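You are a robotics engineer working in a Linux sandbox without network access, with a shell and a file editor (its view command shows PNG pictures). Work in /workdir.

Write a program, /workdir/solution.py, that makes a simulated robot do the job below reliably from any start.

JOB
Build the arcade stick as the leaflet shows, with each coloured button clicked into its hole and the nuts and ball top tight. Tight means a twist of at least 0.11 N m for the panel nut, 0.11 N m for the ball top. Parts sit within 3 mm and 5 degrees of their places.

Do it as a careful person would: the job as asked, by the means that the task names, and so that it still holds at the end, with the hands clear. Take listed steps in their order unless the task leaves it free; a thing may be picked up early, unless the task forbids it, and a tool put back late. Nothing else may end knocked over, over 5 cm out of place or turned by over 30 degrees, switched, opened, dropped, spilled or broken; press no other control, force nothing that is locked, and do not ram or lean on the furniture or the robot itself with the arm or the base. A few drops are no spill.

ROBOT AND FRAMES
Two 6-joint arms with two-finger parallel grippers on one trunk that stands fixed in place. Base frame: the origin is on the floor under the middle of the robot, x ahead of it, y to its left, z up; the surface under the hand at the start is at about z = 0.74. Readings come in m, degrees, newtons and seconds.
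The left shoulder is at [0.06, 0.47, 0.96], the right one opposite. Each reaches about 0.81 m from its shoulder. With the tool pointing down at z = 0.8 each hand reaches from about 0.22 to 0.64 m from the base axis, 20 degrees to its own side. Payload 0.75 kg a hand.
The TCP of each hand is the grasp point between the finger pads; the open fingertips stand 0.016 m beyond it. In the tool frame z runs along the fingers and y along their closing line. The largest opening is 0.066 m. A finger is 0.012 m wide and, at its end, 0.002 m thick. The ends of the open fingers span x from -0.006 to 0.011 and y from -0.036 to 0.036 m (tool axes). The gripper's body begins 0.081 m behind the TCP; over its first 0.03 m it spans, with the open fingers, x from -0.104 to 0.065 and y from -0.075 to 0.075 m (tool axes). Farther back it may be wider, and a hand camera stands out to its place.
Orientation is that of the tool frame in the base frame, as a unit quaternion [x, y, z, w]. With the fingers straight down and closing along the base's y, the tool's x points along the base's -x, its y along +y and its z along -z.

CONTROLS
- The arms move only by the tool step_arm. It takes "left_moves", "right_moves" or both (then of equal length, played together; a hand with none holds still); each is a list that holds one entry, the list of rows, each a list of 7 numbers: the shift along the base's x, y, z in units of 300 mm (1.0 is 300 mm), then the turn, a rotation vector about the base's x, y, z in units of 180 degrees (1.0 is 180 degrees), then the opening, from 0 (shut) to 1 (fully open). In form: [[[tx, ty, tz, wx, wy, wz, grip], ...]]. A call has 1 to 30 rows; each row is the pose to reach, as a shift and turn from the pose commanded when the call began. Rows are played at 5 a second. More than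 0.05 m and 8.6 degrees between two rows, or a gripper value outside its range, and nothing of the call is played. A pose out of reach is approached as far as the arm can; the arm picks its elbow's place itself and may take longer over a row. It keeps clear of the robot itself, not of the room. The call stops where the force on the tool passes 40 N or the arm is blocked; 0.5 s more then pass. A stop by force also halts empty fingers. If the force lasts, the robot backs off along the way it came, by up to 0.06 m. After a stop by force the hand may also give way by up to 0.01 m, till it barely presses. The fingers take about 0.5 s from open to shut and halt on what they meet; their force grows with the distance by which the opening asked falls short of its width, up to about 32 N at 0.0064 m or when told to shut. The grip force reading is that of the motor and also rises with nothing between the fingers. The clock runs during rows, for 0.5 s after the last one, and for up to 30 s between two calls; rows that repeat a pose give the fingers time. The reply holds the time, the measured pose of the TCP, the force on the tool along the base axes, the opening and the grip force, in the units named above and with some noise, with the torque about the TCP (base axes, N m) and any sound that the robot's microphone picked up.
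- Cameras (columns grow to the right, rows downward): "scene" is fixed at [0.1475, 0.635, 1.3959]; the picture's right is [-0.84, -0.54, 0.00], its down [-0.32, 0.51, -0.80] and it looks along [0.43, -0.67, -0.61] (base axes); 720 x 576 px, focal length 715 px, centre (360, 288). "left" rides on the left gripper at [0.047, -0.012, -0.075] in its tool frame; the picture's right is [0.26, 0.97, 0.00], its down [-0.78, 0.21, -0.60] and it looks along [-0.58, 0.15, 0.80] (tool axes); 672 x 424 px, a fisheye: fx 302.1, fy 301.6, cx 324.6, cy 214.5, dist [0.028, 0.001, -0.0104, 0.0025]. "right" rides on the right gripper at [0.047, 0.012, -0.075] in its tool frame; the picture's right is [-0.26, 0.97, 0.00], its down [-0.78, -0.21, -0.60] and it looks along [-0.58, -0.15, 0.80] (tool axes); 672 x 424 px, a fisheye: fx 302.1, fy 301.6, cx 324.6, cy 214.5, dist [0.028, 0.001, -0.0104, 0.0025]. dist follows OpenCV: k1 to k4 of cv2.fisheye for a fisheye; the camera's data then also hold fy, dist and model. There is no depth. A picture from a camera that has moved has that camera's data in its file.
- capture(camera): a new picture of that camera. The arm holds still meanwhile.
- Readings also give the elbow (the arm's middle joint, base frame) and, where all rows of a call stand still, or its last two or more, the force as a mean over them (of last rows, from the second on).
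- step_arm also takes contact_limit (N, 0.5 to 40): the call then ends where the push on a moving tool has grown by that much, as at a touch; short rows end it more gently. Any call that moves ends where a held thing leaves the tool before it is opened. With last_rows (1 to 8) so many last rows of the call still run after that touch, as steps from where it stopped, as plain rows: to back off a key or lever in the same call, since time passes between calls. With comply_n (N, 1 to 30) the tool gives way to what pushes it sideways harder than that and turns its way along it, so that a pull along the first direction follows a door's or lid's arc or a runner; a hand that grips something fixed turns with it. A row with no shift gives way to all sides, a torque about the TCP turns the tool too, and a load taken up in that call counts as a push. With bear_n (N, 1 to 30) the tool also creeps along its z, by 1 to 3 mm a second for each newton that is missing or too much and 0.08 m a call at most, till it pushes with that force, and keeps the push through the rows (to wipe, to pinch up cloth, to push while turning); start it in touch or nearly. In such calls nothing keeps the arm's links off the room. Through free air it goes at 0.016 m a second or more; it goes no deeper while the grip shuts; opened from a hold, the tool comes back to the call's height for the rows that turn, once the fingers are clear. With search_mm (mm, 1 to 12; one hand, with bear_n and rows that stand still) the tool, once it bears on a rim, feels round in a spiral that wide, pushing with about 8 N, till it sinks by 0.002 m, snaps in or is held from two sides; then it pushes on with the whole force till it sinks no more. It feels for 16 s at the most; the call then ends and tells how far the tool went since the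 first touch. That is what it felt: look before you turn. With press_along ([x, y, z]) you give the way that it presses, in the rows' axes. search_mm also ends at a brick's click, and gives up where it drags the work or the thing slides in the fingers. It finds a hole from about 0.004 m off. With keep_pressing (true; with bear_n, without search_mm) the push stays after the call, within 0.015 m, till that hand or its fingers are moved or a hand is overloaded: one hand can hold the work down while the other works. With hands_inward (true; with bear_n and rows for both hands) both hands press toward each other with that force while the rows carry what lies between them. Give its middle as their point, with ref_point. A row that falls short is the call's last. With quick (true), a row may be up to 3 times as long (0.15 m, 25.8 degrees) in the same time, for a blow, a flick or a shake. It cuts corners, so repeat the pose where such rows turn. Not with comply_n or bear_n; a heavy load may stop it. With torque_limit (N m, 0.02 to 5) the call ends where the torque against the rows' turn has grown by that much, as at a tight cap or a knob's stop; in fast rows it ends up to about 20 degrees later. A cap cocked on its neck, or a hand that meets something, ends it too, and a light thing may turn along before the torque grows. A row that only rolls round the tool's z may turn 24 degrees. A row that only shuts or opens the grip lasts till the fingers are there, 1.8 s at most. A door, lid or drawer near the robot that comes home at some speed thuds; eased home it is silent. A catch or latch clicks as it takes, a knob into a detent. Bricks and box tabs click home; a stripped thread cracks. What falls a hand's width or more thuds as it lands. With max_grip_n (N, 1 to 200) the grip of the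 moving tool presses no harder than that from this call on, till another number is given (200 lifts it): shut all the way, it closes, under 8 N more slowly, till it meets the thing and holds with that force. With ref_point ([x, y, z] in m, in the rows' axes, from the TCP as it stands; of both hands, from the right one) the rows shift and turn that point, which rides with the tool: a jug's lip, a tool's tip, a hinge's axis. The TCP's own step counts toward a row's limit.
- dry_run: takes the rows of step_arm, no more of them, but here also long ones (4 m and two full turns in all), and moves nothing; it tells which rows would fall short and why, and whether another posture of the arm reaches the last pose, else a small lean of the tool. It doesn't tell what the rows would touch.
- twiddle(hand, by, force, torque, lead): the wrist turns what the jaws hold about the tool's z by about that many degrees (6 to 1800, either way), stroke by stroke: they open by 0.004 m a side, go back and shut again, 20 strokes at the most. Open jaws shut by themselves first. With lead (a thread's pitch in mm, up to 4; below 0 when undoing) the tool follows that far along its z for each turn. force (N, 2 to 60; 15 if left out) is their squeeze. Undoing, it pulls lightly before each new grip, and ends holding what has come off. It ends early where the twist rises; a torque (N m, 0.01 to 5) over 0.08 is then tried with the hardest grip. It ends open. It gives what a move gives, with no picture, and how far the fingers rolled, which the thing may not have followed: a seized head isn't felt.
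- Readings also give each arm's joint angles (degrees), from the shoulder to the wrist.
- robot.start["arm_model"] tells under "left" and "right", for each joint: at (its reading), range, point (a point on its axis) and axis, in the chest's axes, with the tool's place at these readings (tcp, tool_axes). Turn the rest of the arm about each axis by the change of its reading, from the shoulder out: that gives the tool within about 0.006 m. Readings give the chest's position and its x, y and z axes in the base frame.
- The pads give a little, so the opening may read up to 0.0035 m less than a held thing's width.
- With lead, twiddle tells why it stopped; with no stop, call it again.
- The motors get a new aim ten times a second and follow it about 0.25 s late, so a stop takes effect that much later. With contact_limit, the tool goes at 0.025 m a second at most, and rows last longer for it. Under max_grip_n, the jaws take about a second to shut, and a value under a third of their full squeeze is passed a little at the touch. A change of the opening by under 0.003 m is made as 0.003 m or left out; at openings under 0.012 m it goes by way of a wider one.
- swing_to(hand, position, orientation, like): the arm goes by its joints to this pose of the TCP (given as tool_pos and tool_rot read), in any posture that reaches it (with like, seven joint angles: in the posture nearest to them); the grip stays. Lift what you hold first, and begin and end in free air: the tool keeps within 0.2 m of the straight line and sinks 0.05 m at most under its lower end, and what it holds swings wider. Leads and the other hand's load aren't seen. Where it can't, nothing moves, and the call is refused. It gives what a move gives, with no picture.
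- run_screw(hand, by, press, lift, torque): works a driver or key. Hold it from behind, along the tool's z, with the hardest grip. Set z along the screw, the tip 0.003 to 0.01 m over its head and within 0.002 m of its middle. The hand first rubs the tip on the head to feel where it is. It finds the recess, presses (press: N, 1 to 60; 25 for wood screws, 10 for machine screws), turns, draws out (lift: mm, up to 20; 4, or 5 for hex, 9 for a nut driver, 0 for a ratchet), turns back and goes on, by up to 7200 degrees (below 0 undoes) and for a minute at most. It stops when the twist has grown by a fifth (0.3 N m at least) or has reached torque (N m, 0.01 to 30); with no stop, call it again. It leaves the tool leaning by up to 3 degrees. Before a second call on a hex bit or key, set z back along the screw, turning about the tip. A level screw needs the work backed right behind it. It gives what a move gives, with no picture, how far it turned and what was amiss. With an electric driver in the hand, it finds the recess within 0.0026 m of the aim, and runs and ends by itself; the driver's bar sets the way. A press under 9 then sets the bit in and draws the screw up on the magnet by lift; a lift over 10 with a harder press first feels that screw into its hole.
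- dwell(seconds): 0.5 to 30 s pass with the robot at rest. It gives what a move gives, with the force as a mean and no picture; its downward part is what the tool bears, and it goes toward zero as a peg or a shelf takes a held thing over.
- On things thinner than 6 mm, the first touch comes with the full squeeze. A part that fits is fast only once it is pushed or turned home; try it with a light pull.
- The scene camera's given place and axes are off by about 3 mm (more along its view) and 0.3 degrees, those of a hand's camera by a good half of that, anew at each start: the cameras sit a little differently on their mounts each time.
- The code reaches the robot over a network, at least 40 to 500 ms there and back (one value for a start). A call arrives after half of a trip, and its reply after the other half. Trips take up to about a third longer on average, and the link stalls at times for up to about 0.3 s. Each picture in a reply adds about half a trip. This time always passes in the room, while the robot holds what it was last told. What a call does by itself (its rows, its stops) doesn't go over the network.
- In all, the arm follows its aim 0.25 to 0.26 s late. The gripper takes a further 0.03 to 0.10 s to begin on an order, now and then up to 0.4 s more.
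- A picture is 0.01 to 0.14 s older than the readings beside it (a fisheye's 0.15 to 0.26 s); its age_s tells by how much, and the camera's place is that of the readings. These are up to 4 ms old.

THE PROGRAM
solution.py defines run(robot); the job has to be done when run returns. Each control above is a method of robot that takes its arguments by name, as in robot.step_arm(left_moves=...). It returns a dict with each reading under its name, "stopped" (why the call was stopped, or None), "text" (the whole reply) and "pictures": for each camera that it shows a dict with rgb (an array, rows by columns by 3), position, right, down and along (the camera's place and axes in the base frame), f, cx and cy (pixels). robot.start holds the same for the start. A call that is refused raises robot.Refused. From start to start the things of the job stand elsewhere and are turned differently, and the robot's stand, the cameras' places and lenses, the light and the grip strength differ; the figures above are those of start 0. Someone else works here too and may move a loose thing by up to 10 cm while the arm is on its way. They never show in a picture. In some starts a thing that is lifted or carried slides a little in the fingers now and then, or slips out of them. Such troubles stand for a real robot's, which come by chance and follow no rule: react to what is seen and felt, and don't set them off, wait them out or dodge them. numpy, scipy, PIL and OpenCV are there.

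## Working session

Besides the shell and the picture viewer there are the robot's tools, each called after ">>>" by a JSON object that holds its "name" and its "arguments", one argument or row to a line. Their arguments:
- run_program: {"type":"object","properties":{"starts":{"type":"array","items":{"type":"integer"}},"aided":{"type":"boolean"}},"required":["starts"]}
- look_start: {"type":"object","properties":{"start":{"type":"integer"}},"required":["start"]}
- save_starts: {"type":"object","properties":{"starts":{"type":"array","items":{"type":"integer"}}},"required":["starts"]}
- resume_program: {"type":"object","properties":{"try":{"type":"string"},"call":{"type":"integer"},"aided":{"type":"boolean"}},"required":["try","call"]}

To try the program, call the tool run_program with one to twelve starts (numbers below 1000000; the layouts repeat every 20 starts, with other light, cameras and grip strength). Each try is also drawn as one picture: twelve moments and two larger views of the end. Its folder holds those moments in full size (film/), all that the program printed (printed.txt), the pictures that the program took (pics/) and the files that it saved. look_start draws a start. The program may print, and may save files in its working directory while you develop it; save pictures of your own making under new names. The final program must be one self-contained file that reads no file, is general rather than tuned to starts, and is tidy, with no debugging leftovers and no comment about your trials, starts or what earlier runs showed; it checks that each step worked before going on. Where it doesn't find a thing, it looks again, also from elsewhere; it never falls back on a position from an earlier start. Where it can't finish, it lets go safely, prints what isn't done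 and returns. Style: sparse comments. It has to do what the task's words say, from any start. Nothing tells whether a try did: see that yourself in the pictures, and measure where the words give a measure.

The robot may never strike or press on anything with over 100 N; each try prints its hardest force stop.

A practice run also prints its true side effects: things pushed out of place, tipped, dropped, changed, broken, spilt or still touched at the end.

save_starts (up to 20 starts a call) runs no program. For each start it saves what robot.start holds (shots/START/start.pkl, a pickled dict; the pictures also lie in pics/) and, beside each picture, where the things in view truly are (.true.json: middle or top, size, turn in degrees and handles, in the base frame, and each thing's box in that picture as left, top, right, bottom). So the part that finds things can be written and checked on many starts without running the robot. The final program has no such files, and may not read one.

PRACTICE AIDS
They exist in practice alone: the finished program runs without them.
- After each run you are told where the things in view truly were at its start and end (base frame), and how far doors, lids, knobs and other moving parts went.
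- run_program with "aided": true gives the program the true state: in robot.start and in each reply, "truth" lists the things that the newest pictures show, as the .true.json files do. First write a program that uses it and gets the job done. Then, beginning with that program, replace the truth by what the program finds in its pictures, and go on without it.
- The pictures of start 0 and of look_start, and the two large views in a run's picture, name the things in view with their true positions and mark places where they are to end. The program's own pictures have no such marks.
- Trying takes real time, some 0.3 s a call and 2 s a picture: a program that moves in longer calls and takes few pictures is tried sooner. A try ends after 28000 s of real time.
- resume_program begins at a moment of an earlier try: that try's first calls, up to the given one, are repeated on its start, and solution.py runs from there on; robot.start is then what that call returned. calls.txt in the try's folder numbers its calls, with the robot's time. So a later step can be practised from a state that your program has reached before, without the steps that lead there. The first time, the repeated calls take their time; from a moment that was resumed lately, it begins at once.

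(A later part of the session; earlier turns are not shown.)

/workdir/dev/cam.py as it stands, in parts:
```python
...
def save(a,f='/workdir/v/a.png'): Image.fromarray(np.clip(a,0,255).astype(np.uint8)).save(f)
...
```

View /workdir/runs/058_start214/film.png

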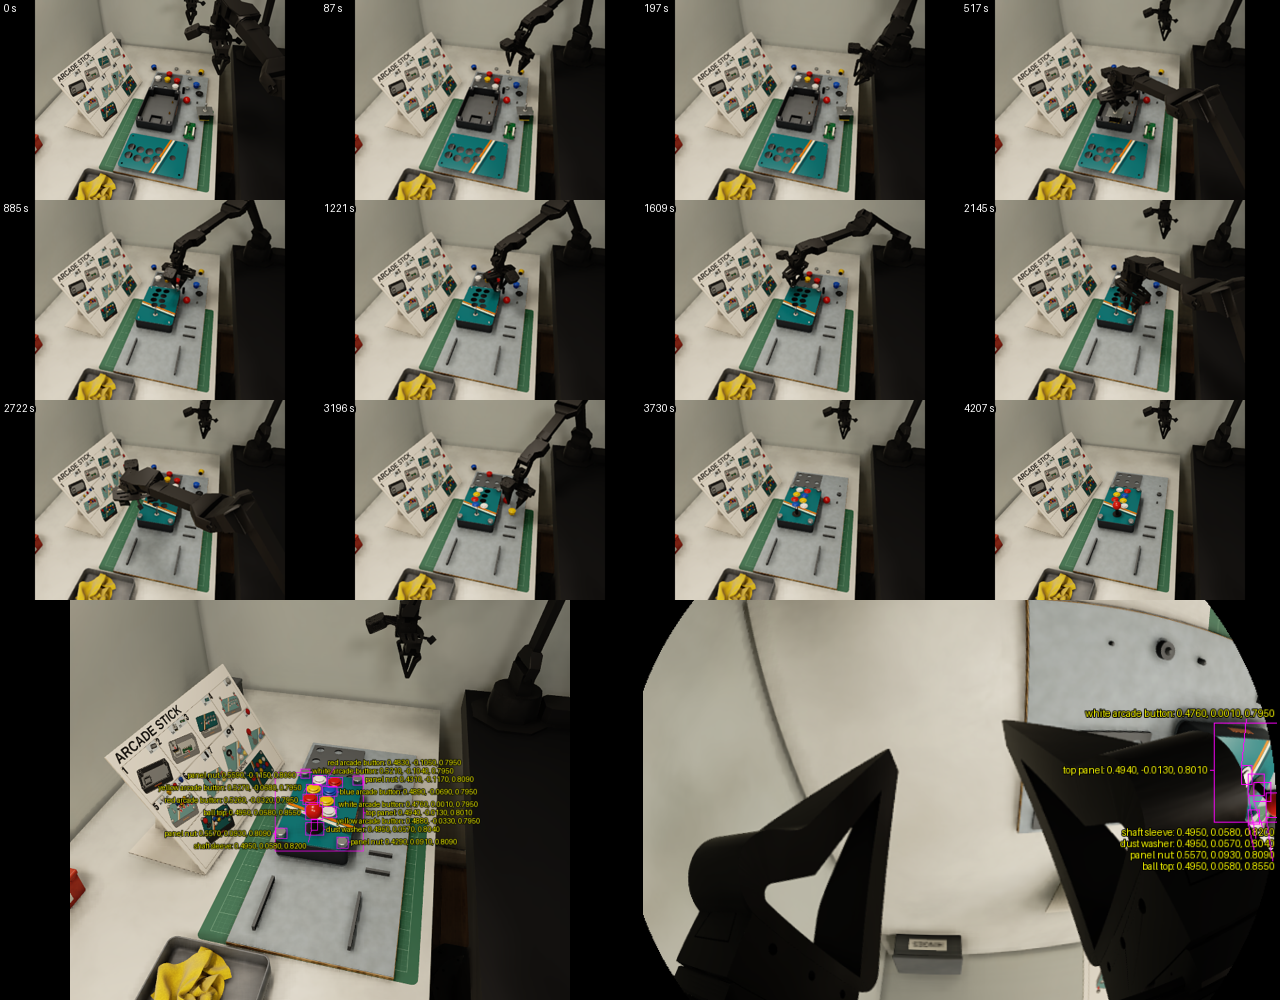

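View /workdir/runs/058_start220/film.png

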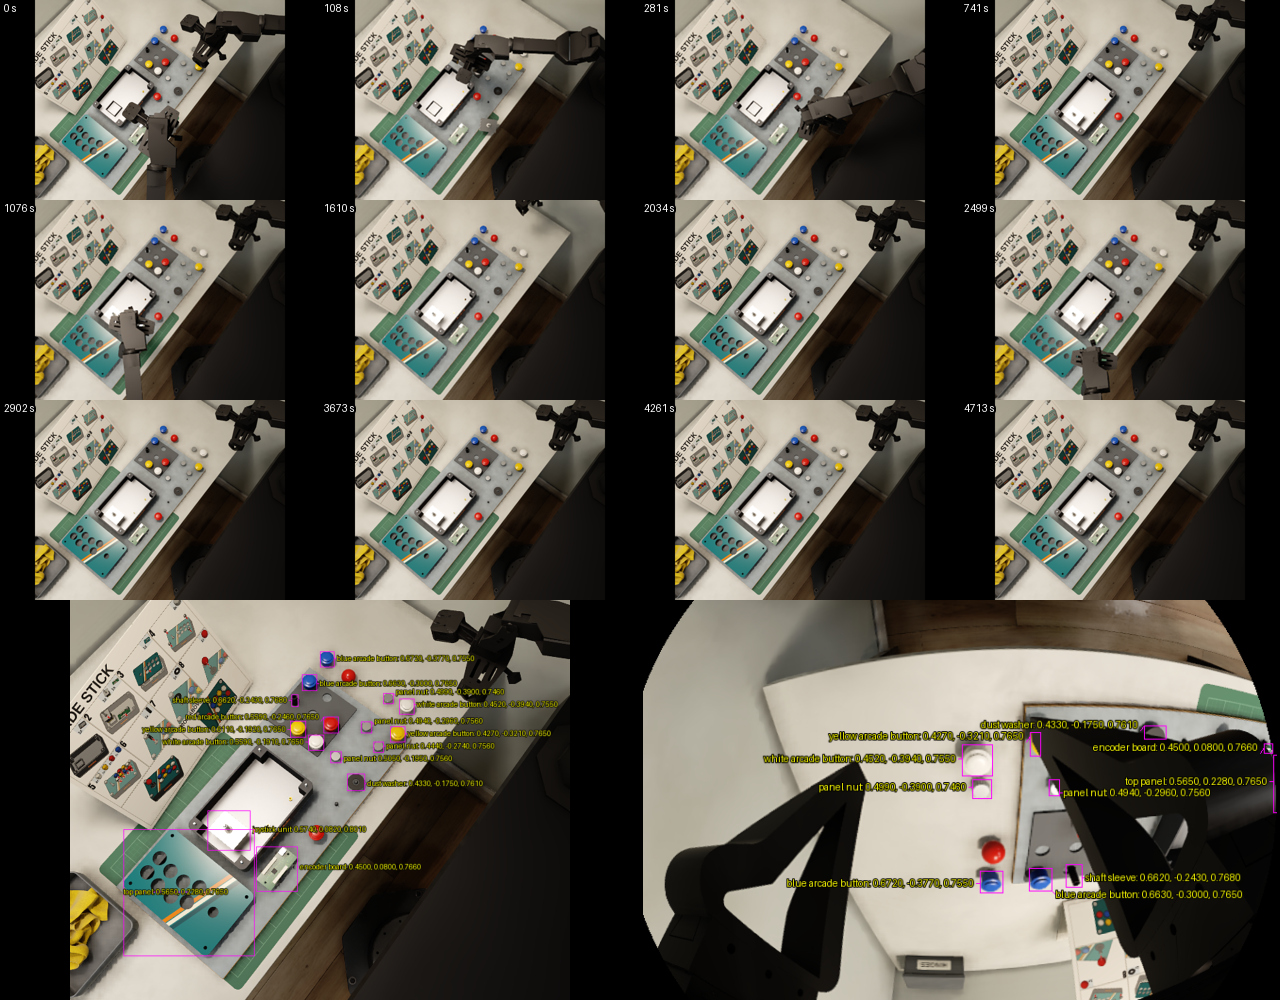

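```bash
cd /workdir; ls runs/058_start214/film runs/058_start214/pics | tail -22; grep -n "cannot be brought" -B48 -A12 solution.py | sed -n 1,200p
```

```text
925_left.json
925_left.png
929_scene.json
929_scene.png
932_right.json
932_right.png
939_right.json
939_right.png
942_right.json
942_right.png
951_right.json
951_right.png
968_right.json
968_right.png
980_right.json
980_right.png
987_right.json
987_right.png
990_right.json
990_right.png
998_right.json
998_right.png
1788-                short = (start + shift - arm.at) * (1, 1, 0)
1789-                arm.send([arm.nudged(np.r_[short * s, 0, 0, 0]) for s in (0.25, 0.5, 0.7, 0.7)])
1790-            self.shift_stick(np.r_[arm.at - start, 0, 0, 0], start)
1791-            arm.move(arm.pose, free=False)
1792-        self.release(arm)
1793-        self.overview()
1794-
1795-    def rehearse(self, arm, T):
1796-        """The panel will hide the case, so the empty hand first learns its errors there; and what it will cover must still sit right."""
1797-        self.travel(arm, T, 0.045)
1798-        view = self.look(arm)
1799-        for slot in self.slots[:2] * (self.slots[2].tries > 1):
1800-            if not (self.sits(slot, [view], HOME) or self.examine(slot, HOME)):
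1801-                slot.done = False
1802-                self.forget(slot.part)
1803-                raise Trouble(f'the {slot.name} has come out of its place')
1804-
1805-    def choose(self, parts, goal):
1806-        """The first upright part that is easy to bring to the goal, else the easiest, as (cost, arm, grip, part); or None."""
1807-        choices = []
1808-        for part in parts:
1809-            choice = part.tilt < 20 * DEG and plan(self.arms, part, goal, self.obstacles(part), part.kind in SCREWED)
1810-            choices += [(*choice, part)] if choice else []
1811-            if choice and choice[0] < AWKWARD:
1812-                break
1813-        return min(choices, key=lambda c: c[0], default=None)
1814-
1815-    def fetch(self, slot, goal):
1816-        """Takes a part for the slot, in a grip that suits its goal; returns the arm."""
1817-        for _ in range(9):
1818-            if self.lacks(slot.name) and self.fruitless[slot.name] < (2 if self.loose(slot) else 5):
1819-                self.search(slot.name, self.lost_at)
1820-            loose = sorted(self.loose(slot), key=lambda p: (p.tilt > 20 * DEG, norm(p.at - goal[:3, 3])))
1821-            loose = [p for p in loose if norm(p.at - goal[:3, 3]) < 0.03] or loose
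1822-            if not loose:
1823-                raise Trouble(f'no {slot.name} is in sight')
1824-            cost, arm, grip, part = self.choose(loose, goal) or [None] * 4
1825-            if part:
1826-                if (part.kind in FASTENED or grip.scrapes) and cost > AWKWARD and self.restage(part, goal, cost - 0.6):
1827-                    continue
1828-                if part.kind == 'panel' and norm(part.at - goal[:3, 3]) > 0.15:
1829-                    self.rehearse(arm, shifted(goal @ grip.pose, 0.02 * EZ))
1830-                if self.pick(part, arm, grip):
1831-                    return arm
1832-            elif not any(self.restage(p, goal) for p in loose) and not any(self.make_room(p) for p in loose):
1833-                self.barred += [loose[0].middle] * (slot.tries % 3 == 0)
1834-                self.review(loose[0])
1835-                break
1836:        raise Trouble(f'the {slot.name} cannot be brought to its place')
1837-
1838-    def seat(self, arm, slot):
1839-        """Lowers the held part into its close fit, a little aside each time that it catches; returns its goal as it is turned."""
1840-        part = arm.held
1841-        lift, hover, within, points = (np.array(x) * MM for x in SEATS[part.kind])
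1842-        for last in (part.kind == 'panel', True):
1843-            goal = shifted(self.spun(arm, shifted(self.goal(slot), lift * EZ)), -lift * EZ)
1844-            if part.kind in SCREWED:
1845-                goal = self.turnable(arm, goal, lift)[0]
1846-            self.travel(arm, shifted(goal @ inv(arm.grasp), (0.066 if part.kind == 'panel' else hover + 0.012) * EZ))
1847-            if self.check_grasp(arm).sure or last:
1848-                break
```

```bash
cd /workdir; grep -n "def draw_case" -A60 solution.py; grep -n "def plan" -A62 solution.py; wc -l runs/058_start220/calls.txt
```

```text
1762:    def draw_case(self, arm, near):
1763-        """Slides the case so near to the shoulder, as far as the nests leave room: wide parts are held safely only with little lean."""
1764-        way = self.bench.pose[:3, :3] @ (-0.79, 0.61, 0)
1765-        shift = way * min(0.053 - (self.case.at - self.bench.at) @ way, norm((arm.shoulder - self.case.at)[:2]) - near)
1766-        if shift @ way < 0.012:
1767-            return
1768-        there = self.case.put(shifted(self.case.pose, shift))
1769-        for _ in range(5):
1770-            if not self.make_room(there):
1771-                break
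1772-        if any(there.distance(apply(p.pose, p.shape.skin)).min() < 3 * MM for p in self.parts if not p.fitted):
1773-            return
1774-        holds = [Grip((-76, -50 * arm.side, 789), tool_turn(arm.side * np.pi / 2, lean * DEG, roll), 3.8, opening=18)
1775-                 for lean in range(0, 46, 5) for roll in (0, np.pi)]
1776-        k = easiest(arm, [self.case.pose @ hold.pose for hold in holds], holds[0].open, self.obstacles())[1]
1777-        if k is None:
1778-            return
1779-        T, arm.grip = self.case.pose @ holds[k].pose, holds[k]
1780-        self.travel(arm, shifted(T, 0.035 * EZ), arm.grip.open)
1781-        self.look(arm)
1782-        arm.settle(shifted(T, 0.02 * EZ), MM, [PAD], 3)
1783-        if arm.sink(T[2, 3], step=7 * MM) < 4 * MM:
1784-            arm.jaws(0, 25, 6)
1785-            start = arm.at
1786-            arm.move(shifted(arm.pose, shift), 0.02, free=False, rest=False)
1787-            for _ in range(3):
1788-                short = (start + shift - arm.at) * (1, 1, 0)
1789-                arm.send([arm.nudged(np.r_[short * s, 0, 0, 0]) for s in (0.25, 0.5, 0.7, 0.7)])
1790-            self.shift_stick(np.r_[arm.at - start, 0, 0, 0], start)
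1791-            arm.move(arm.pose, free=False)
1792-        self.release(arm)
1793-        self.overview()
1794-
1795-    def rehearse(self, arm, T):
1796-        """The panel will hide the case, so the empty hand first learns its errors there; and what it will cover must still sit right."""
1797-        self.travel(arm, T, 0.045)
1798-        view = self.look(arm)
1799-        for slot in self.slots[:2] * (self.slots[2].tries > 1):
1800-            if not (self.sits(slot, [view], HOME) or self.examine(slot, HOME)):
1801-                slot.done = False
1802-                self.forget(slot.part)
1803-                raise Trouble(f'the {slot.name} has come out of its place')
1804-
1805-    def choose(self, parts, goal):
1806-        """The first upright part that is easy to bring to the goal, else the easiest, as (cost, arm, grip, part); or None."""
1807-        choices = []
1808-        for part in parts:
1809-            choice = part.tilt < 20 * DEG and plan(self.arms, part, goal, self.obstacles(part), part.kind in SCREWED)
1810-            choices += [(*choice, part)] if choice else []
1811-            if choice and choice[0] < AWKWARD:
1812-                break
1813-        return min(choices, key=lambda c: c[0], default=None)
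1814-
1815-    def fetch(self, slot, goal):
1816-        """Takes a part for the slot, in a grip that suits its goal; returns the arm."""
1817-        for _ in range(9):
1818-            if self.lacks(slot.name) and self.fruitless[slot.name] < (2 if self.loose(slot) else 5):
1819-                self.search(slot.name, self.lost_at)
1820-            loose = sorted(self.loose(slot), key=lambda p: (p.tilt > 20 * DEG, norm(p.at - goal[:3, 3])))
1821-            loose = [p for p in loose if norm(p.at - goal[:3, 3]) < 0.03] or loose
1822-            if not loose:
1089:def plan(arms, part, goal, things, turning=False):
1090-    """The arm and grip that take the part to the goal most easily, as (cost, arm, grip); None if there is none."""
1091-    options = []
1092-    for arm, group in itertools.product(arms, grips(part.kind, min(part.axis[2], goal[2, 2]) < 0.5)):
1093-        ends = [[pose @ grip.pose for grip in group] for pose in (part.pose, goal)]
1094-        bound = group[0].cost + min(strain(arm, T) for T in ends[0])
1095-        if bound < np.inf:
1096-            bound += ndimage.maximum_filter1d([strain(arm, T) for T in ends[1]], 1 + 4 * turning, mode='wrap').min()
1097-        if bound < np.inf:
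1098-            options.append((bound, arm, group, ends))
1099-    best = None
1100-    for bound, arm, group, (picks, places) in sorted(options, key=lambda o: o[0]):
1101-        if best and bound > best[0]:
1102-            break
1103-        first, k = easiest(arm, picks, group[0].open, things)
1104-        if k is not None:
1105-            cost = max(bound, group[0].cost + first + easiest(arm, places, group[0].loose, things)[0])
1106-            if cost < (best[0] if best else np.inf):
1107-                best = cost, arm, group[k]
1108-    return best
1109-
1110-
1111-def sweep(arms, part, things):
1112-    """The best stroke about an upright part's axis: the arm, and its grips in clockwise order."""
1113-    width, height = PINCH[part.kind]
1114-    best = 0, None, []
1115-    for arm, lean, roll in itertools.product(arms, range(0, 56, 5), (0, np.pi)):
1116-        runs = [[]]
1117-        for a in range(90, -91, -5):
1118-            grip = Grip((0, 0, height), tool_turn(heading(part.at - arm.shoulder) + a * DEG, lean * DEG, roll), width)
1119-            T = frame(part.at) @ grip.pose
1120-            easy = min(arm.room(T), arm.room(shifted(T, 0.03 * EZ))) > 3 * DEG and arm.joints(T)[2] > 30 * DEG
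1121-            if easy and clearance(arm, [T], grip.open, things) > MM:
1122-                runs[-1].append(grip)
1123-            else:
1124-                runs.append([])
1125-        run = max(runs, key=len)
1126-        merit = np.sqrt(len(run)) * (1 - 0.012 * lean - 0.04 * bool(roll))
1127-        best = max(best, (merit, arm, run), key=lambda b: b[0])
1128-    if len(best[2]) < 3:
1129-        raise Trouble(f'no hand can turn the {part.kind}')
1130-    return best[1:]
1131-
1132-
1133-def viewpoint(arm, target, distance, lean, roll, twist, things):
1134-    """The reachable pose, nearest to the angles wished for, that shows the target beyond the fingertips; or None."""
1135-    sight = arm.mount[:3, 3] + distance * unit(np.array([-0.26, -0.07 * arm.side, 1]))
1136-    angles = np.array(list(itertools.product(range(0, 66, 5), range(-180, 180, 15), range(-60, 61, 15))))
1137-    wish = (wrap(angles - (lean, roll * arm.side, twist * arm.side), 360) / (12, 60, 40)) ** 2
1138-    for lean, roll, twist in angles[np.argsort(wish.sum(1))] * DEG:
1139-        R = tool_turn(heading(target - arm.shoulder) + twist, lean, roll)
1140-        T = frame(target - R @ sight, R)
1141-        if arm.room(T) > 4 * DEG and arm.room(shifted(T, 0.02 * EZ)) > DEG and clearance(arm, [T], OPEN, things) > 0.01:
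1142-            return T
1143-    return None
1144-
1145-
1146-TINTS = {'button': ('red', 'yellow', 'blue', 'white'), 'ball': ('red',), 'nut': ('white', 'black'), 'sleeve': ('black',)}
1147-TILTS = {'button': range(0, 181, 18), 'nut': range(0, 181, 18), 'sleeve': (0, 30, 60, 75, 90), 'washer': (0, 14, 28, 42), 'ball': (0,),
1148-         'joystick': (0, 15, 32, 70, 95, 120), 'board': (0, 15), 'panel': (0, 8)}
1149-
1150-
1151-def grid(*axes):
1746 runs/058_start220/calls.txt
```

```bash
cd /workdir; grep -n "draw_case" -B8 -A8 solution.py | sed -n 20,120p; grep -n "def grips" -A50 solution.py; grep -n "def strain" -A22 solution.py; grep -n "def easiest" -A20 solution.py; grep -n "def restage" -A40 solution.py; grep -n "def review" -A22 solution.py; grep -n "barred" solution.py
```

```text
1980-        return self.sits(slot, self.inspect(slot.part.middle, 0.13 + 0.5 * slot.part.size), high)
1981-
1982-    def insert(self, slot):
1983-        """Fetches the slot's part and lets it go in its place."""
1984-        if slot in self.slots[-3:]:
1985-            self.find_shaft()
1986-        if slot.kind in ('board', 'panel'):
1987:            self.draw_case(self.left, 0.69 if slot.kind == 'board' else 0.655)
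1988-        lift = SEATS[slot.kind][0] * MM
1989-        arm = self.fetch(slot, shifted(self.goal(slot), lift * EZ))
1990-        goal = self.seat(arm, slot)
1991-        slot.part = arm.held
1992-        self.release(arm)
1993-        slot.part.pose = shifted(goal, lift * EZ * (slot.kind in FASTENED))
1994-        return self.sits(slot, [self.look(arm, pushed=slot.kind in FASTENED)], 0.012 if slot.kind in FASTENED else HOME)
1995-
1040:def grips(kind, tumbled=False):
1041-    """Groups of grips; those of a group differ only by a symmetry of the part."""
1042-    leans = [*range(0, 61, 5), *range(70, 171 * tumbled, 10)]
1043-    styles = [(lean * DEG, roll) for lean in leans for roll in (0, np.pi) if lean or not roll]
1044-    if kind == 'board':
1045-        spots = [((12, -34, 9.5), 12, 90, 0), ((12, -30.5, 10), 12, 90, 0.5), ((12, -34, 10), 16, 0, 0.3),
1046-                 ((15, -8, 8), 7.2, 90, 0.2), ((15, 8, 8), 7.2, 90, 0.2)]
1047-        return [[Grip(at, tool_turn((way + flip) * DEG, lean, roll), width, cost)]
1048-                for at, width, way, cost in spots for flip in (0, 180) for lean, roll in styles]
1049-    if kind == 'panel':
1050-        webs = [(np.array(HOLES[a]), np.array(HOLES[b])) for a, b in ((0, 5), (0, 4))]
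1051-        return [[web_grip(a, b, way, lean, roll, depth)]
1052-                for a, b in webs for way in (np.pi / 2, -np.pi / 2) for lean, roll in styles if lean < 0.7 for depth in (10, 8, 6)]
1053-    ways, rounds = np.arange(0, 360, 10) * DEG, []
1054-    for lean, roll in styles:
1055-        width, height = WAIST.get(kind, PINCH[kind]) if lean > 65 * DEG else PINCH[kind]
1056-        rounds.append([Grip((0, 0, height), tool_turn(way, lean, roll), width) for way in ways])
1057-        if kind == 'washer' and lean < 50 * DEG:
1058-            rounds.append([rim_grip(tool_turn(way, lean, roll)) for way in ways])
1059-    return [group[k::18] for group in rounds for k in range(18)] if kind == 'joystick' else rounds
1060-
1061-
1062-def strain(arm, T):
1063-    """A cost for how awkward the pose is; infinite where it or the way down to it is out of reach."""
1064-    stretch = norm(T[:3, 3] - arm.links[2] * T[:3, 2] - arm.shoulder)
1065-    if T[2, 2] > -0.4 or stretch > 0.61:
1066-        return np.inf
1067-    room = min(arm.room(T), arm.room(shifted(T, 0.05 * EZ)))
1068-    if room < 1 * DEG:
1069-        return np.inf
1070-    q = arm.inverse(T)
1071-    limits = 0.6 * np.exp(-room / (8 * DEG)) + np.exp((stretch - 0.595) / 0.012) + 0.03 * q[5] ** 2 + 0.05 * q[3] ** 2
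1072-    return angle(T[:3, 2], -EZ) ** 2 + limits + sum(0.5 * np.exp(-(norm(q - s) / 0.25) ** 2) for s in arm.shunned)
1073-
1074-
1075-def easiest(arm, poses, width, things, limit=np.inf):
1076-    """The cost and index of the easiest pose that keeps clear of the things."""
1077-    costs = np.array([strain(arm, T) for T in poses])
1078-    best = limit, None
1079-    for k in np.argsort(costs):
1080-        if costs[k] >= best[0]:
1081-            break
1082-        room = clearance(arm, [shifted(poses[k], h * EZ) for h in (0, 0.012, 0.03)], width, things)
1083-        cost = costs[k] + 1.5 * np.exp(-room / MM) if room > 0.3 * MM else np.inf
1084-        if cost < best[0]:
1085-            best = cost, k
1086-    return best
1087-
1088-
1089-def plan(arms, part, goal, things, turning=False):
1090-    """The arm and grip that take the part to the goal most easily, as (cost, arm, grip); None if there is none."""
1062:def strain(arm, T):
1063-    """A cost for how awkward the pose is; infinite where it or the way down to it is out of reach."""
1064-    stretch = norm(T[:3, 3] - arm.links[2] * T[:3, 2] - arm.shoulder)
1065-    if T[2, 2] > -0.4 or stretch > 0.61:
1066-        return np.inf
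1067-    room = min(arm.room(T), arm.room(shifted(T, 0.05 * EZ)))
1068-    if room < 1 * DEG:
1069-        return np.inf
1070-    q = arm.inverse(T)
1071-    limits = 0.6 * np.exp(-room / (8 * DEG)) + np.exp((stretch - 0.595) / 0.012) + 0.03 * q[5] ** 2 + 0.05 * q[3] ** 2
1072-    return angle(T[:3, 2], -EZ) ** 2 + limits + sum(0.5 * np.exp(-(norm(q - s) / 0.25) ** 2) for s in arm.shunned)
1073-
1074-
1075-def easiest(arm, poses, width, things, limit=np.inf):
1076-    """The cost and index of the easiest pose that keeps clear of the things."""
1077-    costs = np.array([strain(arm, T) for T in poses])
1078-    best = limit, None
1079-    for k in np.argsort(costs):
1080-        if costs[k] >= best[0]:
1081-            break
1082-        room = clearance(arm, [shifted(poses[k], h * EZ) for h in (0, 0.012, 0.03)], width, things)
1083-        cost = costs[k] + 1.5 * np.exp(-room / MM) if room > 0.3 * MM else np.inf
1084-        if cost < best[0]:
1075:def easiest(arm, poses, width, things, limit=np.inf):
1076-    """The cost and index of the easiest pose that keeps clear of the things."""
1077-    costs = np.array([strain(arm, T) for T in poses])
1078-    best = limit, None
1079-    for k in np.argsort(costs):
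1080-        if costs[k] >= best[0]:
1081-            break
1082-        room = clearance(arm, [shifted(poses[k], h * EZ) for h in (0, 0.012, 0.03)], width, things)
1083-        cost = costs[k] + 1.5 * np.exp(-room / MM) if room > 0.3 * MM else np.inf
1084-        if cost < best[0]:
1085-            best = cost, k
1086-    return best
1087-
1088-
1089-def plan(arms, part, goal, things, turning=False):
1090-    """The arm and grip that take the part to the goal most easily, as (cost, arm, grip); None if there is none."""
1091-    options = []
1092-    for arm, group in itertools.product(arms, grips(part.kind, min(part.axis[2], goal[2, 2]) < 0.5)):
1093-        ends = [[pose @ grip.pose for grip in group] for pose in (part.pose, goal)]
1094-        bound = group[0].cost + min(strain(arm, T) for T in ends[0])
1095-        if bound < np.inf:
1728:    def restage(self, part, goal, limit=np.inf):
1729-        """Moves the part to where it is easier to take: upright if that can be done, else onto its side. False if neither can."""
1730-        things = self.obstacles(part)
1731-        spins = range(0, 360, 30) if part.kind in SPINS else (0,)
1732-        upright = [rot(EZ * a * DEG) @ goal[:3, :3] for a in spins]
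1733-        tip = rot(unit(np.cross(EZ, part.axis) + 1e-6 * EX) * (np.clip(part.tilt, 85 * DEG, 100 * DEG) - part.tilt))
1734-        lying = [rot(EZ * a * DEG) @ tip @ part.pose[:3, :3] for a in range(0, 360, 45) if part.tilt > 45 * DEG]
1735-        for turns in (upright, lying):
1736-            options = []
1737-            for pose in self.spots(part, turns):
1738-                first = plan(self.arms, part, pose, things)
1739-                after = goal if turns is upright else next(self.spots(part, upright), goal)
1740-                second = first and plan(self.arms, part.put(pose), after, things, turns is upright and part.kind in SCREWED)
1741-                if first and (max(first[0] - first[2].cost, second[0]) < limit if second else turns is upright and part.tilt > 20 * DEG):
1742-                    options.append((first[0] + (second[0] if second else 10), first, pose))
1743-            if options:
1744-                _, (_, arm, grip), pose = min(options, key=lambda o: o[0])
1745-                if self.pick(part, arm, grip):
1746-                    self.set_down(arm, pose)
1747-                return True
1748-        return False
1749-
1750-    def make_room(self, part):
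1751-        """Sets aside a small part that stands close to this one; False if there is none to move."""
1752-        others = [p for p in self.parts if p.kind in SMALL and p is not part and all(p is not s.part for s in self.slots)]
1753-        for other in sorted(others, key=lambda p: part.distance(p.middle[None])[0]):
1754-            for pose in self.spots(other, [np.eye(3)], part) if part.distance(other.middle[None])[0] < 0.042 else ():
1755-                choice = part.distance(pose[None, :3, 3])[0] > 0.05 and plan(self.arms, other, pose, self.obstacles(other))
1756-                if choice:
1757-                    if self.pick(other, *choice[1:]):
1758-                        self.set_down(choice[1], pose)
1759-                    return True
1760-        return False
1761-
1762-    def draw_case(self, arm, near):
1763-        """Slides the case so near to the shoulder, as far as the nests leave room: wide parts are held safely only with little lean."""
1764-        way = self.bench.pose[:3, :3] @ (-0.79, 0.61, 0)
1765-        shift = way * min(0.053 - (self.case.at - self.bench.at) @ way, norm((arm.shoulder - self.case.at)[:2]) - near)
1766-        if shift @ way < 0.012:
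1767-            return
1768-        there = self.case.put(shifted(self.case.pose, shift))
1646:    def review(self, part):
1647-        """Finds a part afresh from close by."""
1648-        views, known = self.inspect(part.middle, 0.14 + 0.6 * part.size), self.obstacles(part)
1649-        fits = polish(part, views, known, spread(3, 3)), recognise([part.kind], part.middle, views, known, True)
1650-        self.forget(part)
1651-        self.accept(max(filter(None, fits), key=lambda p: p.merit, default=None), 0.42, True)
1652-
1653-    def pick(self, part, arm, grip):
1654-        """Takes the part, unless it first has to be looked at again; tells whether it did."""
1655-        tilted = part.tilt > 0.5 * DEG
1656-        if tilted and not part.checked:
1657-            return self.review(part)
1658-        T = part.pose @ grip.pose
1659-        hover = max(apply(part.pose, part.shape.skin)[:, 2].max() - apply(T, PAD)[2], 0) + 0.022
1660-        self.travel(arm, shifted(T, hover * EZ), grip.open)
1661-        view, cov = self.look(arm), spread((3, 3, 0.6), 2 if tilted else (0.3, 0.3, 2))
1662-        hidden = len(seen_edges(view, [part], self.obstacles(part))[0]) < 25
1663-        if not (self.refit(part, [view], cov, 0.33 if part.checked else 0.47) or hidden and part.checked):
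1664-            arm.shunned += [arm.inverse(T)] * part.checked
1665-            return self.review(part)
1666-        T = part.pose @ grip.pose
1667-        arm.settle(shifted(T, (hover - 0.012) * EZ), MM, [PAD], 3)
1668-        short = arm.sink(T[2, 3], step=6 * MM)
1328:        self.parts, self.barred, self.scene, self.lost_at = [], [], None, None
1496:        if not part or not self.lacks(part.name) or any(norm(part.middle - place) < 0.01 for place in self.barred):
1833:                self.barred += [loose[0].middle] * (slot.tries % 3 == 0)
```

```bash
cd /workdir; cut -c1-150 runs/058_start220/calls.txt | sed -n 1,420p | awk '{printf "%s | ", $0; if (NR%6==0) print ""}' | cut -c1-400 | head -80; ls runs/058_start220/pics | grep png | tr '\n' ' ' | cut -c1-2500
```

```text
1 5.0 s swing_to | 2 6.7 s swing_to | 3 8.1 s step_arm | 4 14.8 s step_arm | 5 17.4 s step_arm | 6 18.8 s step_arm | 
7 19.0 s capture | 8 20.6 s step_arm | 9 20.8 s capture | 10 22.5 s step_arm | 11 25.7 s step_arm | 12 25.9 s capture | 
13 27.9 s step_arm | 14 34.6 s step_arm | 15 34.9 s capture | 16 36.6 s step_arm | 17 43.3 s step_arm | 18 46.9 s step_arm | 
19 47.2 s capture | 20 48.8 s step_arm | 21 52.8 s step_arm | 22 53.0 s capture | 23 54.7 s step_arm | 24 58.7 s step_arm | 
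25 58.9 s capture | 26 60.6 s step_arm | 27 67.4 s step_arm | 28 70.0 s step_arm | 29 71.3 s step_arm | 30 75.3 s step_arm | 
31 76.7 s step_arm | 32 77.0 s capture | 33 78.5 s step_arm | 34 78.7 s capture | 35 80.4 s step_arm | 36 83.4 s step_arm | 
37 83.7 s capture | 38 85.7 s step_arm | 39 92.5 s step_arm | 40 93.6 s step_arm | 41 93.9 s capture | 42 96.0 s step_arm | 
43 102.7 s step_arm | 44 106.3 s step_arm | 45 106.6 s capture | 46 108.2 s step_arm | 47 112.0 s step_arm | 48 112.2 s capture | 
49 113.9 s step_arm | 50 118.2 s step_arm | 51 118.5 s capture | 52 120.1 s step_arm | 53 126.3 s step_arm | 54 127.8 s step_arm | 
55 134.5 s step_arm | 56 136.7 s step_arm | 57 136.9 s capture | 58 138.6 s step_arm | 59 141.9 s step_arm | 60 142.2 s capture | 
61 143.8 s step_arm | 62 146.6 s step_arm | 63 146.8 s capture | 64 148.5 s step_arm | 65 151.4 s step_arm | 66 151.7 s capture | 
67 153.3 s step_arm | 68 160.3 s step_arm | 69 164.5 s step_arm | 70 165.8 s step_arm | 71 170.6 s step_arm | 72 170.8 s capture | 
73 172.5 s step_arm | 74 175.9 s step_arm | 75 176.1 s capture | 76 177.8 s step_arm | 77 181.6 s step_arm | 78 181.8 s capture | 
79 183.4 s step_arm | 80 187.2 s step_arm | 81 187.5 s capture | 82 189.1 s step_arm | 83 192.9 s step_arm | 84 193.2 s capture | 
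85 194.8 s step_arm | 86 198.0 s step_arm | 87 198.3 s capture | 88 199.9 s step_arm | 89 204.3 s step_arm | 90 204.6 s capture | 
91 206.2 s step_arm | 92 210.6 s step_arm | 93 210.8 s capture | 94 212.5 s step_arm | 95 216.1 s step_arm | 96 216.3 s capture | 
97 217.9 s step_arm | 98 221.5 s step_arm | 99 221.8 s capture | 100 223.4 s step_arm | 101 226.8 s step_arm | 102 227.1 s capture | 
103 228.7 s step_arm | 104 233.1 s step_arm | 105 233.3 s capture | 106 235.0 s step_arm | 107 237.6 s step_arm | 108 237.8 s capture | 
109 239.4 s step_arm | 110 243.4 s step_arm | 111 243.7 s capture | 112 245.4 s step_arm | 113 249.7 s step_arm | 114 250.0 s capture | 
115 266.4 s step_arm | 116 272.2 s step_arm | 117 272.5 s capture | 118 274.2 s step_arm | 119 281.0 s step_arm | 120 283.5 s step_arm | 
121 283.8 s capture | 122 285.4 s step_arm | 123 291.2 s step_arm | 124 291.5 s capture | 125 304.1 s step_arm | 126 309.3 s step_arm | 
127 310.7 s step_arm | 128 317.6 s step_arm | 129 323.0 s step_arm | 130 323.3 s capture | 131 325.8 s step_arm | 132 327.2 s step_arm | 
133 328.7 s step_arm | 134 330.0 s step_arm | 135 331.4 s step_arm | 136 332.8 s step_arm | 137 334.2 s step_arm | 138 336.4 s step_arm | 
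139 338.7 s step_arm | 140 339.0 s capture | 141 342.0 s step_arm | 142 347.3 s step_arm | 143 347.6 s capture | 144 350.3 s step_arm | 
145 352.5 s step_arm | 146 354.7 s step_arm | 147 356.9 s step_arm | 148 359.0 s step_arm | 149 361.2 s step_arm | 150 363.6 s step_arm | 
151 365.8 s step_arm | 152 366.0 s capture | 153 368.8 s step_arm | 154 370.9 s step_arm | 155 373.1 s step_arm | 156 375.2 s step_arm | 
157 376.6 s step_arm | 158 378.0 s step_arm | 159 379.4 s step_arm | 160 380.8 s step_arm | 161 382.1 s step_arm | 162 383.5 s step_arm | 
163 384.9 s step_arm | 164 386.3 s step_arm | 165 387.7 s step_arm | 166 389.1 s step_arm | 167 390.7 s step_arm | 168 393.1 s step_arm | 
169 393.4 s capture | 170 395.5 s step_arm | 171 402.3 s step_arm | 172 405.1 s step_arm | 173 406.4 s step_arm | 174 412.4 s step_arm | 
175 412.7 s capture | 176 415.2 s step_arm | 177 416.5 s step_arm | 178 417.9 s step_arm | 179 419.3 s step_arm | 180 420.7 s step_arm | 
181 422.9 s step_arm | 182 425.2 s step_arm | 183 425.5 s capture | 184 428.1 s step_arm | 185 431.5 s step_arm | 186 431.8 s capture | 
187 434.3 s step_arm | 188 435.7 s step_arm | 189 437.1 s step_arm | 190 438.4 s step_arm | 191 440.2 s step_arm | 192 442.6 s step_arm | 
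193 442.9 s capture | 194 445.2 s step_arm | 195 450.6 s step_arm | 196 451.9 s step_arm | 197 458.7 s step_arm | 198 461.9 s step_arm | 
199 462.2 s capture | 200 464.6 s step_arm | 201 466.8 s step_arm | 202 468.2 s step_arm | 203 469.6 s step_arm | 204 471.0 s step_arm | 
205 472.4 s step_arm | 206 474.6 s step_arm | 207 478.0 s step_arm | 208 479.5 s step_arm | 209 481.1 s step_arm | 210 482.7 s step_arm | 
211 484.3 s step_arm | 212 486.1 s step_arm | 213 488.5 s step_arm | 214 490.5 s step_arm | 215 497.3 s step_arm | 216 499.9 s step_arm | 
217 500.1 s capture | 218 502.0 s step_arm | 219 508.8 s step_arm | 220 513.7 s step_arm | 221 514.0 s capture | 222 516.1 s step_arm | 
223 522.4 s step_arm | 224 522.7 s capture | 225 524.8 s step_arm | 226 531.6 s step_arm | 227 534.8 s step_arm | 228 535.0 s capture | 
229 538.4 s step_arm | 230 545.2 s step_arm | 231 547.6 s step_arm | 232 547.9 s capture | 233 549.8 s step_arm | 234 556.7 s step_arm | 
235 561.5 s step_arm | 236 561.7 s capture | 237 563.8 s step_arm | 238 570.2 s step_arm | 239 570.4 s capture | 240 572.5 s step_arm | 
241 579.3 s step_arm | 242 582.5 s step_arm | 243 582.8 s capture | 244 586.7 s step_arm | 245 593.4 s step_arm | 246 595.8 s step_arm | 
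247 596.1 s capture | 248 598.0 s step_arm | 249 604.8 s step_arm | 250 609.6 s step_arm | 251 609.9 s capture | 252 611.9 s step_arm | 
253 618.3 s step_arm | 254 618.5 s capture | 255 620.6 s step_arm | 256 627.4 s step_arm | 257 630.5 s step_arm | 258 630.8 s capture | 
259 634.3 s step_arm | 260 641.1 s step_arm | 261 643.4 s step_arm | 262 643.7 s capture | 263 645.4 s step_arm | 264 651.5 s step_arm | 
265 651.8 s capture | 266 654.1 s step_arm | 267 660.9 s step_arm | 268 663.7 s step_arm | 269 663.9 s capture | 270 666.1 s step_arm | 
271 672.8 s step_arm | 272 673.8 s step_arm | 273 674.0 s capture | 274 676.4 s step_arm | 275 682.2 s step_arm | 276 683.6 s step_arm | 
277 690.4 s step_arm | 278 694.6 s step_arm | 279 694.9 s capture | 280 696.5 s step_arm | 281 699.2 s step_arm | 282 699.5 s capture | 
283 701.2 s step_arm | 284 703.7 s step_arm | 285 704.0 s capture | 286 705.6 s step_arm | 287 708.8 s step_arm | 288 709.1 s capture | 
289 710.7 s step_arm | 290 716.1 s step_arm | 291 716.4 s capture | 292 718.0 s step_arm | 293 724.8 s step_arm | 294 727.8 s step_arm | 
295 729.2 s step_arm | 296 734.0 s step_arm | 297 734.2 s capture | 298 735.9 s step_arm | 299 740.6 s step_arm | 300 740.9 s capture | 
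301 748.5 s step_arm | 302 755.2 s step_arm | 303 759.6 s step_arm | 304 759.9 s capture | 305 761.9 s step_arm | 306 767.9 s step_arm | 
307 768.1 s capture | 308 769.8 s step_arm | 309 776.5 s step_arm | 310 779.5 s step_arm | 311 779.8 s capture | 312 783.7 s step_arm | 
313 790.3 s step_arm | 314 790.6 s capture | 315 792.6 s step_arm | 316 798.6 s step_arm | 317 798.8 s capture | 318 800.5 s step_arm | 
319 807.2 s step_arm | 320 810.2 s step_arm | 321 810.5 s capture | 322 814.4 s step_arm | 323 821.0 s step_arm | 324 821.3 s capture | 
325 823.5 s step_arm | 326 830.1 s step_arm | 327 830.4 s capture | 328 832.4 s step_arm | 329 839.2 s step_arm | 330 842.4 s step_arm | 
331 842.7 s capture | 332 846.5 s step_arm | 333 853.3 s step_arm | 334 853.6 s capture | 335 855.6 s step_arm | 336 861.8 s step_arm | 
337 862.1 s capture | 338 863.7 s step_arm | 339 870.5 s step_arm | 340 873.9 s step_arm | 341 874.1 s capture | 342 878.2 s step_arm | 
343 885.0 s step_arm | 344 886.1 s step_arm | 345 886.4 s capture | 346 888.7 s step_arm | 347 895.3 s step_arm | 348 895.6 s capture | 
349 897.9 s step_arm | 350 904.6 s step_arm | 351 908.2 s step_arm | 352 908.5 s capture | 353 912.0 s step_arm | 354 918.8 s step_arm | 
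355 921.2 s step_arm | 356 921.4 s capture | 357 923.1 s step_arm | 358 929.2 s step_arm | 359 929.5 s capture | 360 931.8 s step_arm | 
361 938.6 s step_arm | 362 941.5 s step_arm | 363 941.7 s capture | 364 944.0 s step_arm | 365 950.7 s step_arm | 366 951.8 s step_arm | 
367 952.1 s capture | 368 954.2 s step_arm | 369 960.0 s step_arm | 370 961.4 s step_arm | 371 968.2 s step_arm | 372 972.4 s step_arm | 
373 972.6 s capture | 374 974.3 s step_arm | 375 977.1 s step_arm | 376 977.5 s capture | 377 979.0 s step_arm | 378 981.6 s step_arm | 
379 981.9 s capture | 380 983.5 s step_arm | 381 986.7 s step_arm | 382 987.0 s capture | 383 988.6 s step_arm | 384 995.4 s step_arm | 
385 998.6 s step_arm | 386 999.9 s step_arm | 387 1004.9 s step_arm | 388 1005.2 s capture | 389 1006.8 s step_arm | 390 1010.2 s step_arm | 
391 1010.4 s capture | 392 1012.1 s step_arm | 393 1016.9 s step_arm | 394 1017.1 s capture | 395 1025.3 s step_arm | 396 1032.2 s step_arm | 
397 1036.6 s step_arm | 398 1036.8 s capture | 399 1038.9 s step_arm | 400 1044.8 s step_arm | 401 1045.1 s capture | 402 1046.8 s step_arm | 
403 1053.5 s step_arm | 404 1056.5 s step_arm | 405 1056.8 s capture | 406 1060.8 s step_arm | 407 1067.4 s step_arm | 408 1067.7 s capture | 
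409 1069.7 s step_arm | 410 1075.7 s step_arm | 411 1076.0 s capture | 412 1077.7 s step_arm | 413 1084.4 s step_arm | 414 1087.4 s step_arm | 
415 1087.7 s capture | 416 1091.5 s step_arm | 417 1098.5 s step_arm | 418 1100.8 s step_arm | 419 1102.2 s step_arm | 420 1108.3 s step_arm | 
000_left.png 000_right.png 000_scene.png 009_left.png 012_left.png 016_left.png 020_left.png 025_left.png 029_left.png 033_left.png 043_right.png 045_right.png 049_right.png 055_right.png 060_right.png 064_right.png 068_right.png 076_left.png 080_left.png 083_left.png 087_left.png 095_right.png 098_right.png 1001_left.png 1004_left.png 1008_left.png 1012_left.png 1015_left.png 1019_left.png 1025_right.png 1028_right.png 102_right.png 1031_right.png 1034_right.png 1037_right.png 1040_right.png 1043_right.png 1047_right.png 1053_left.png 1056_left.png 1059_left.png 105_right.png 1062_left.png 1065_left.png 1068_left.png 1071_left.png 1074_left.png 1077_left.png 1080_left.png 1084_scene.png 1088_left.png 1091_left.png 1095_left.png 1098_left.png 109_right.png 1101_left.png 1105_left.png 1108_left.png 1112_left.png 1116_left.png 1120_left.png 1123_left.png 1127_left.png 112_right.png 1134_right.png 1138_right.png 1141_right.png 1144_scene.png 1147_right.png 1151_right.png 1155_right.png 1161_left.png 1164_left.png 1167_left.png 116_right.png 1170_left.png 1176_right.png 1179_right.png 1182_scene.png 1186_left.png 1189_left.png 1193_left.png 1196_left.png 1199_left.png 119_right.png 1203_left.png 1206_left.png 1209_left.png 1213_left.png 1219_right.png 1223_right.png 1226_right.png 1229_right.png 1234_right.png 1237_right.png 123_right.png 1243_left.png 1246_left.png 1250_left.png 1253_left.png 1256_left.png 1259_left.png 1262_left.png 1268_right.png 126_right.png 1271_right.png 1274_right.png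 1277_right.png 1280_right.png 1283_right.png 1286_right.png 1289_right.png 1292_right.png 1295_right.png 1298_right.png 129_right.png 1302_right.png 1305_right.png 1308_right.png 1311_scene.png 1315_left.png 1318_left.png 1322_left.png 1325_left.png 1328_left.png 1332_left.png 1335_left.png 1338_left.png 133_right.png 1342_left.png 1346_left.png 1349_left.png 1353_left.png 1357_left.png 1360_left.png 1364_left.png 1368_left.png 136_right.png 1371_left.png 1375_left.png 1381_right.png 1384_right.png 1387_right.png 1390_right.png 1393_right.png 1396_right.png 1399_right.png 1402_right.png 1408_left.png 140_right.png 1411_left.png 1414_left.png 1417_left.png 1420_left.png 1423_left.png 1426_left.png 1429_left.png 1432_left.png 1435_left.png 1439_scene.png 143_scene.png 1443_left.png 1446_left.png 1450_left.png 1453_left.png 1456_left.png 1460_left.png 1463_left.png 1467_left.png 1471_left.png 1476_right.png 147_right.png 1480_right.png 1483_right.png 1486_scene.png 1489_righ
```

```bash
cd /workdir; ls -t dev | head -40; python3 - <<'E'
import glob,re
from PIL import Image, ImageDraw
fs=sorted(glob.glob('runs/058_start220/pics/*.png'),key=lambda f:int(re.findall(r'/(\d+)_',f)[-1]))
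print([f.split('/')[-1][:-4] for f in fs[36:90]])
sel=fs[46:76]
W=Image.new('RGB',(336*5,212*6))
for i,f in enumerate(sel):
    im=Image.open(f).convert('RGB').resize((336,212)); ImageDraw.Draw(im).text((3,3),f.split('/')[-1],fill=(255,0,255)); W.paste(im,(i%5*336,i//5*212))
W.save('/tmp/m220.png')
fs=sorted(glob.glob('runs/058_start214/pics/*.png'),key=lambda f:int(re.findall(r'/(\d+)_',f)[-1]))
sel=fs[-6:]
W=Image.new('RGB',(672*3,424*2))
for i,f in enumerate(sel):
    im=Image.open(f).convert('RGB').resize((672,424)); ImageDraw.Draw(im).text((3,3),f.split('/')[-1],fill=(255,0,255)); W.paste(im,(i%3*672,i//3*424))
W.save('/tmp/m214.png')
E
```

```text
final_v2.py
lib.py
common.py
t125.py
final.py
t124.py
t123.py
t122.py
t121.py
t120.py
t119.py
final_v1.py
src_v14
t118.py
s7.py
t117.py
p6.py
s6.py
src_v13
final_solution.py
s3.py
p5.py
t116.py
t115.py
s5.py
p4.py
t114.py
t113.py
src_v12
t112.py
src_v11
t111.py
t110.py
t109.py
t108.py
t107.py
src_v10
t106.py
t105.py
t104.py
['147_right', '152_right', '155_right', '163_left', '173_left', '177_left', '187_left', '205_left', '212_right', '221_right', '224_right', '231_right', '238_left', '258_scene', '262_left', '265_left', '270_left', '274_scene', '278_left', '281_left', '286_left', '290_scene', '294_left', '297_left', '302_left', '306_scene', '309_right', '313_right', '317_right', '324_left', '327_left', '330_left', '333_left', '336_left', '343_right', '346_scene', '350_left', '353_left', '357_left', '361_left', '364_left', '368_left', '371_left', '375_left', '379_left', '382_left', '385_left', '390_left', '394_left', '397_left', '401_left', '406_scene', '409_right', '413_right']
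```

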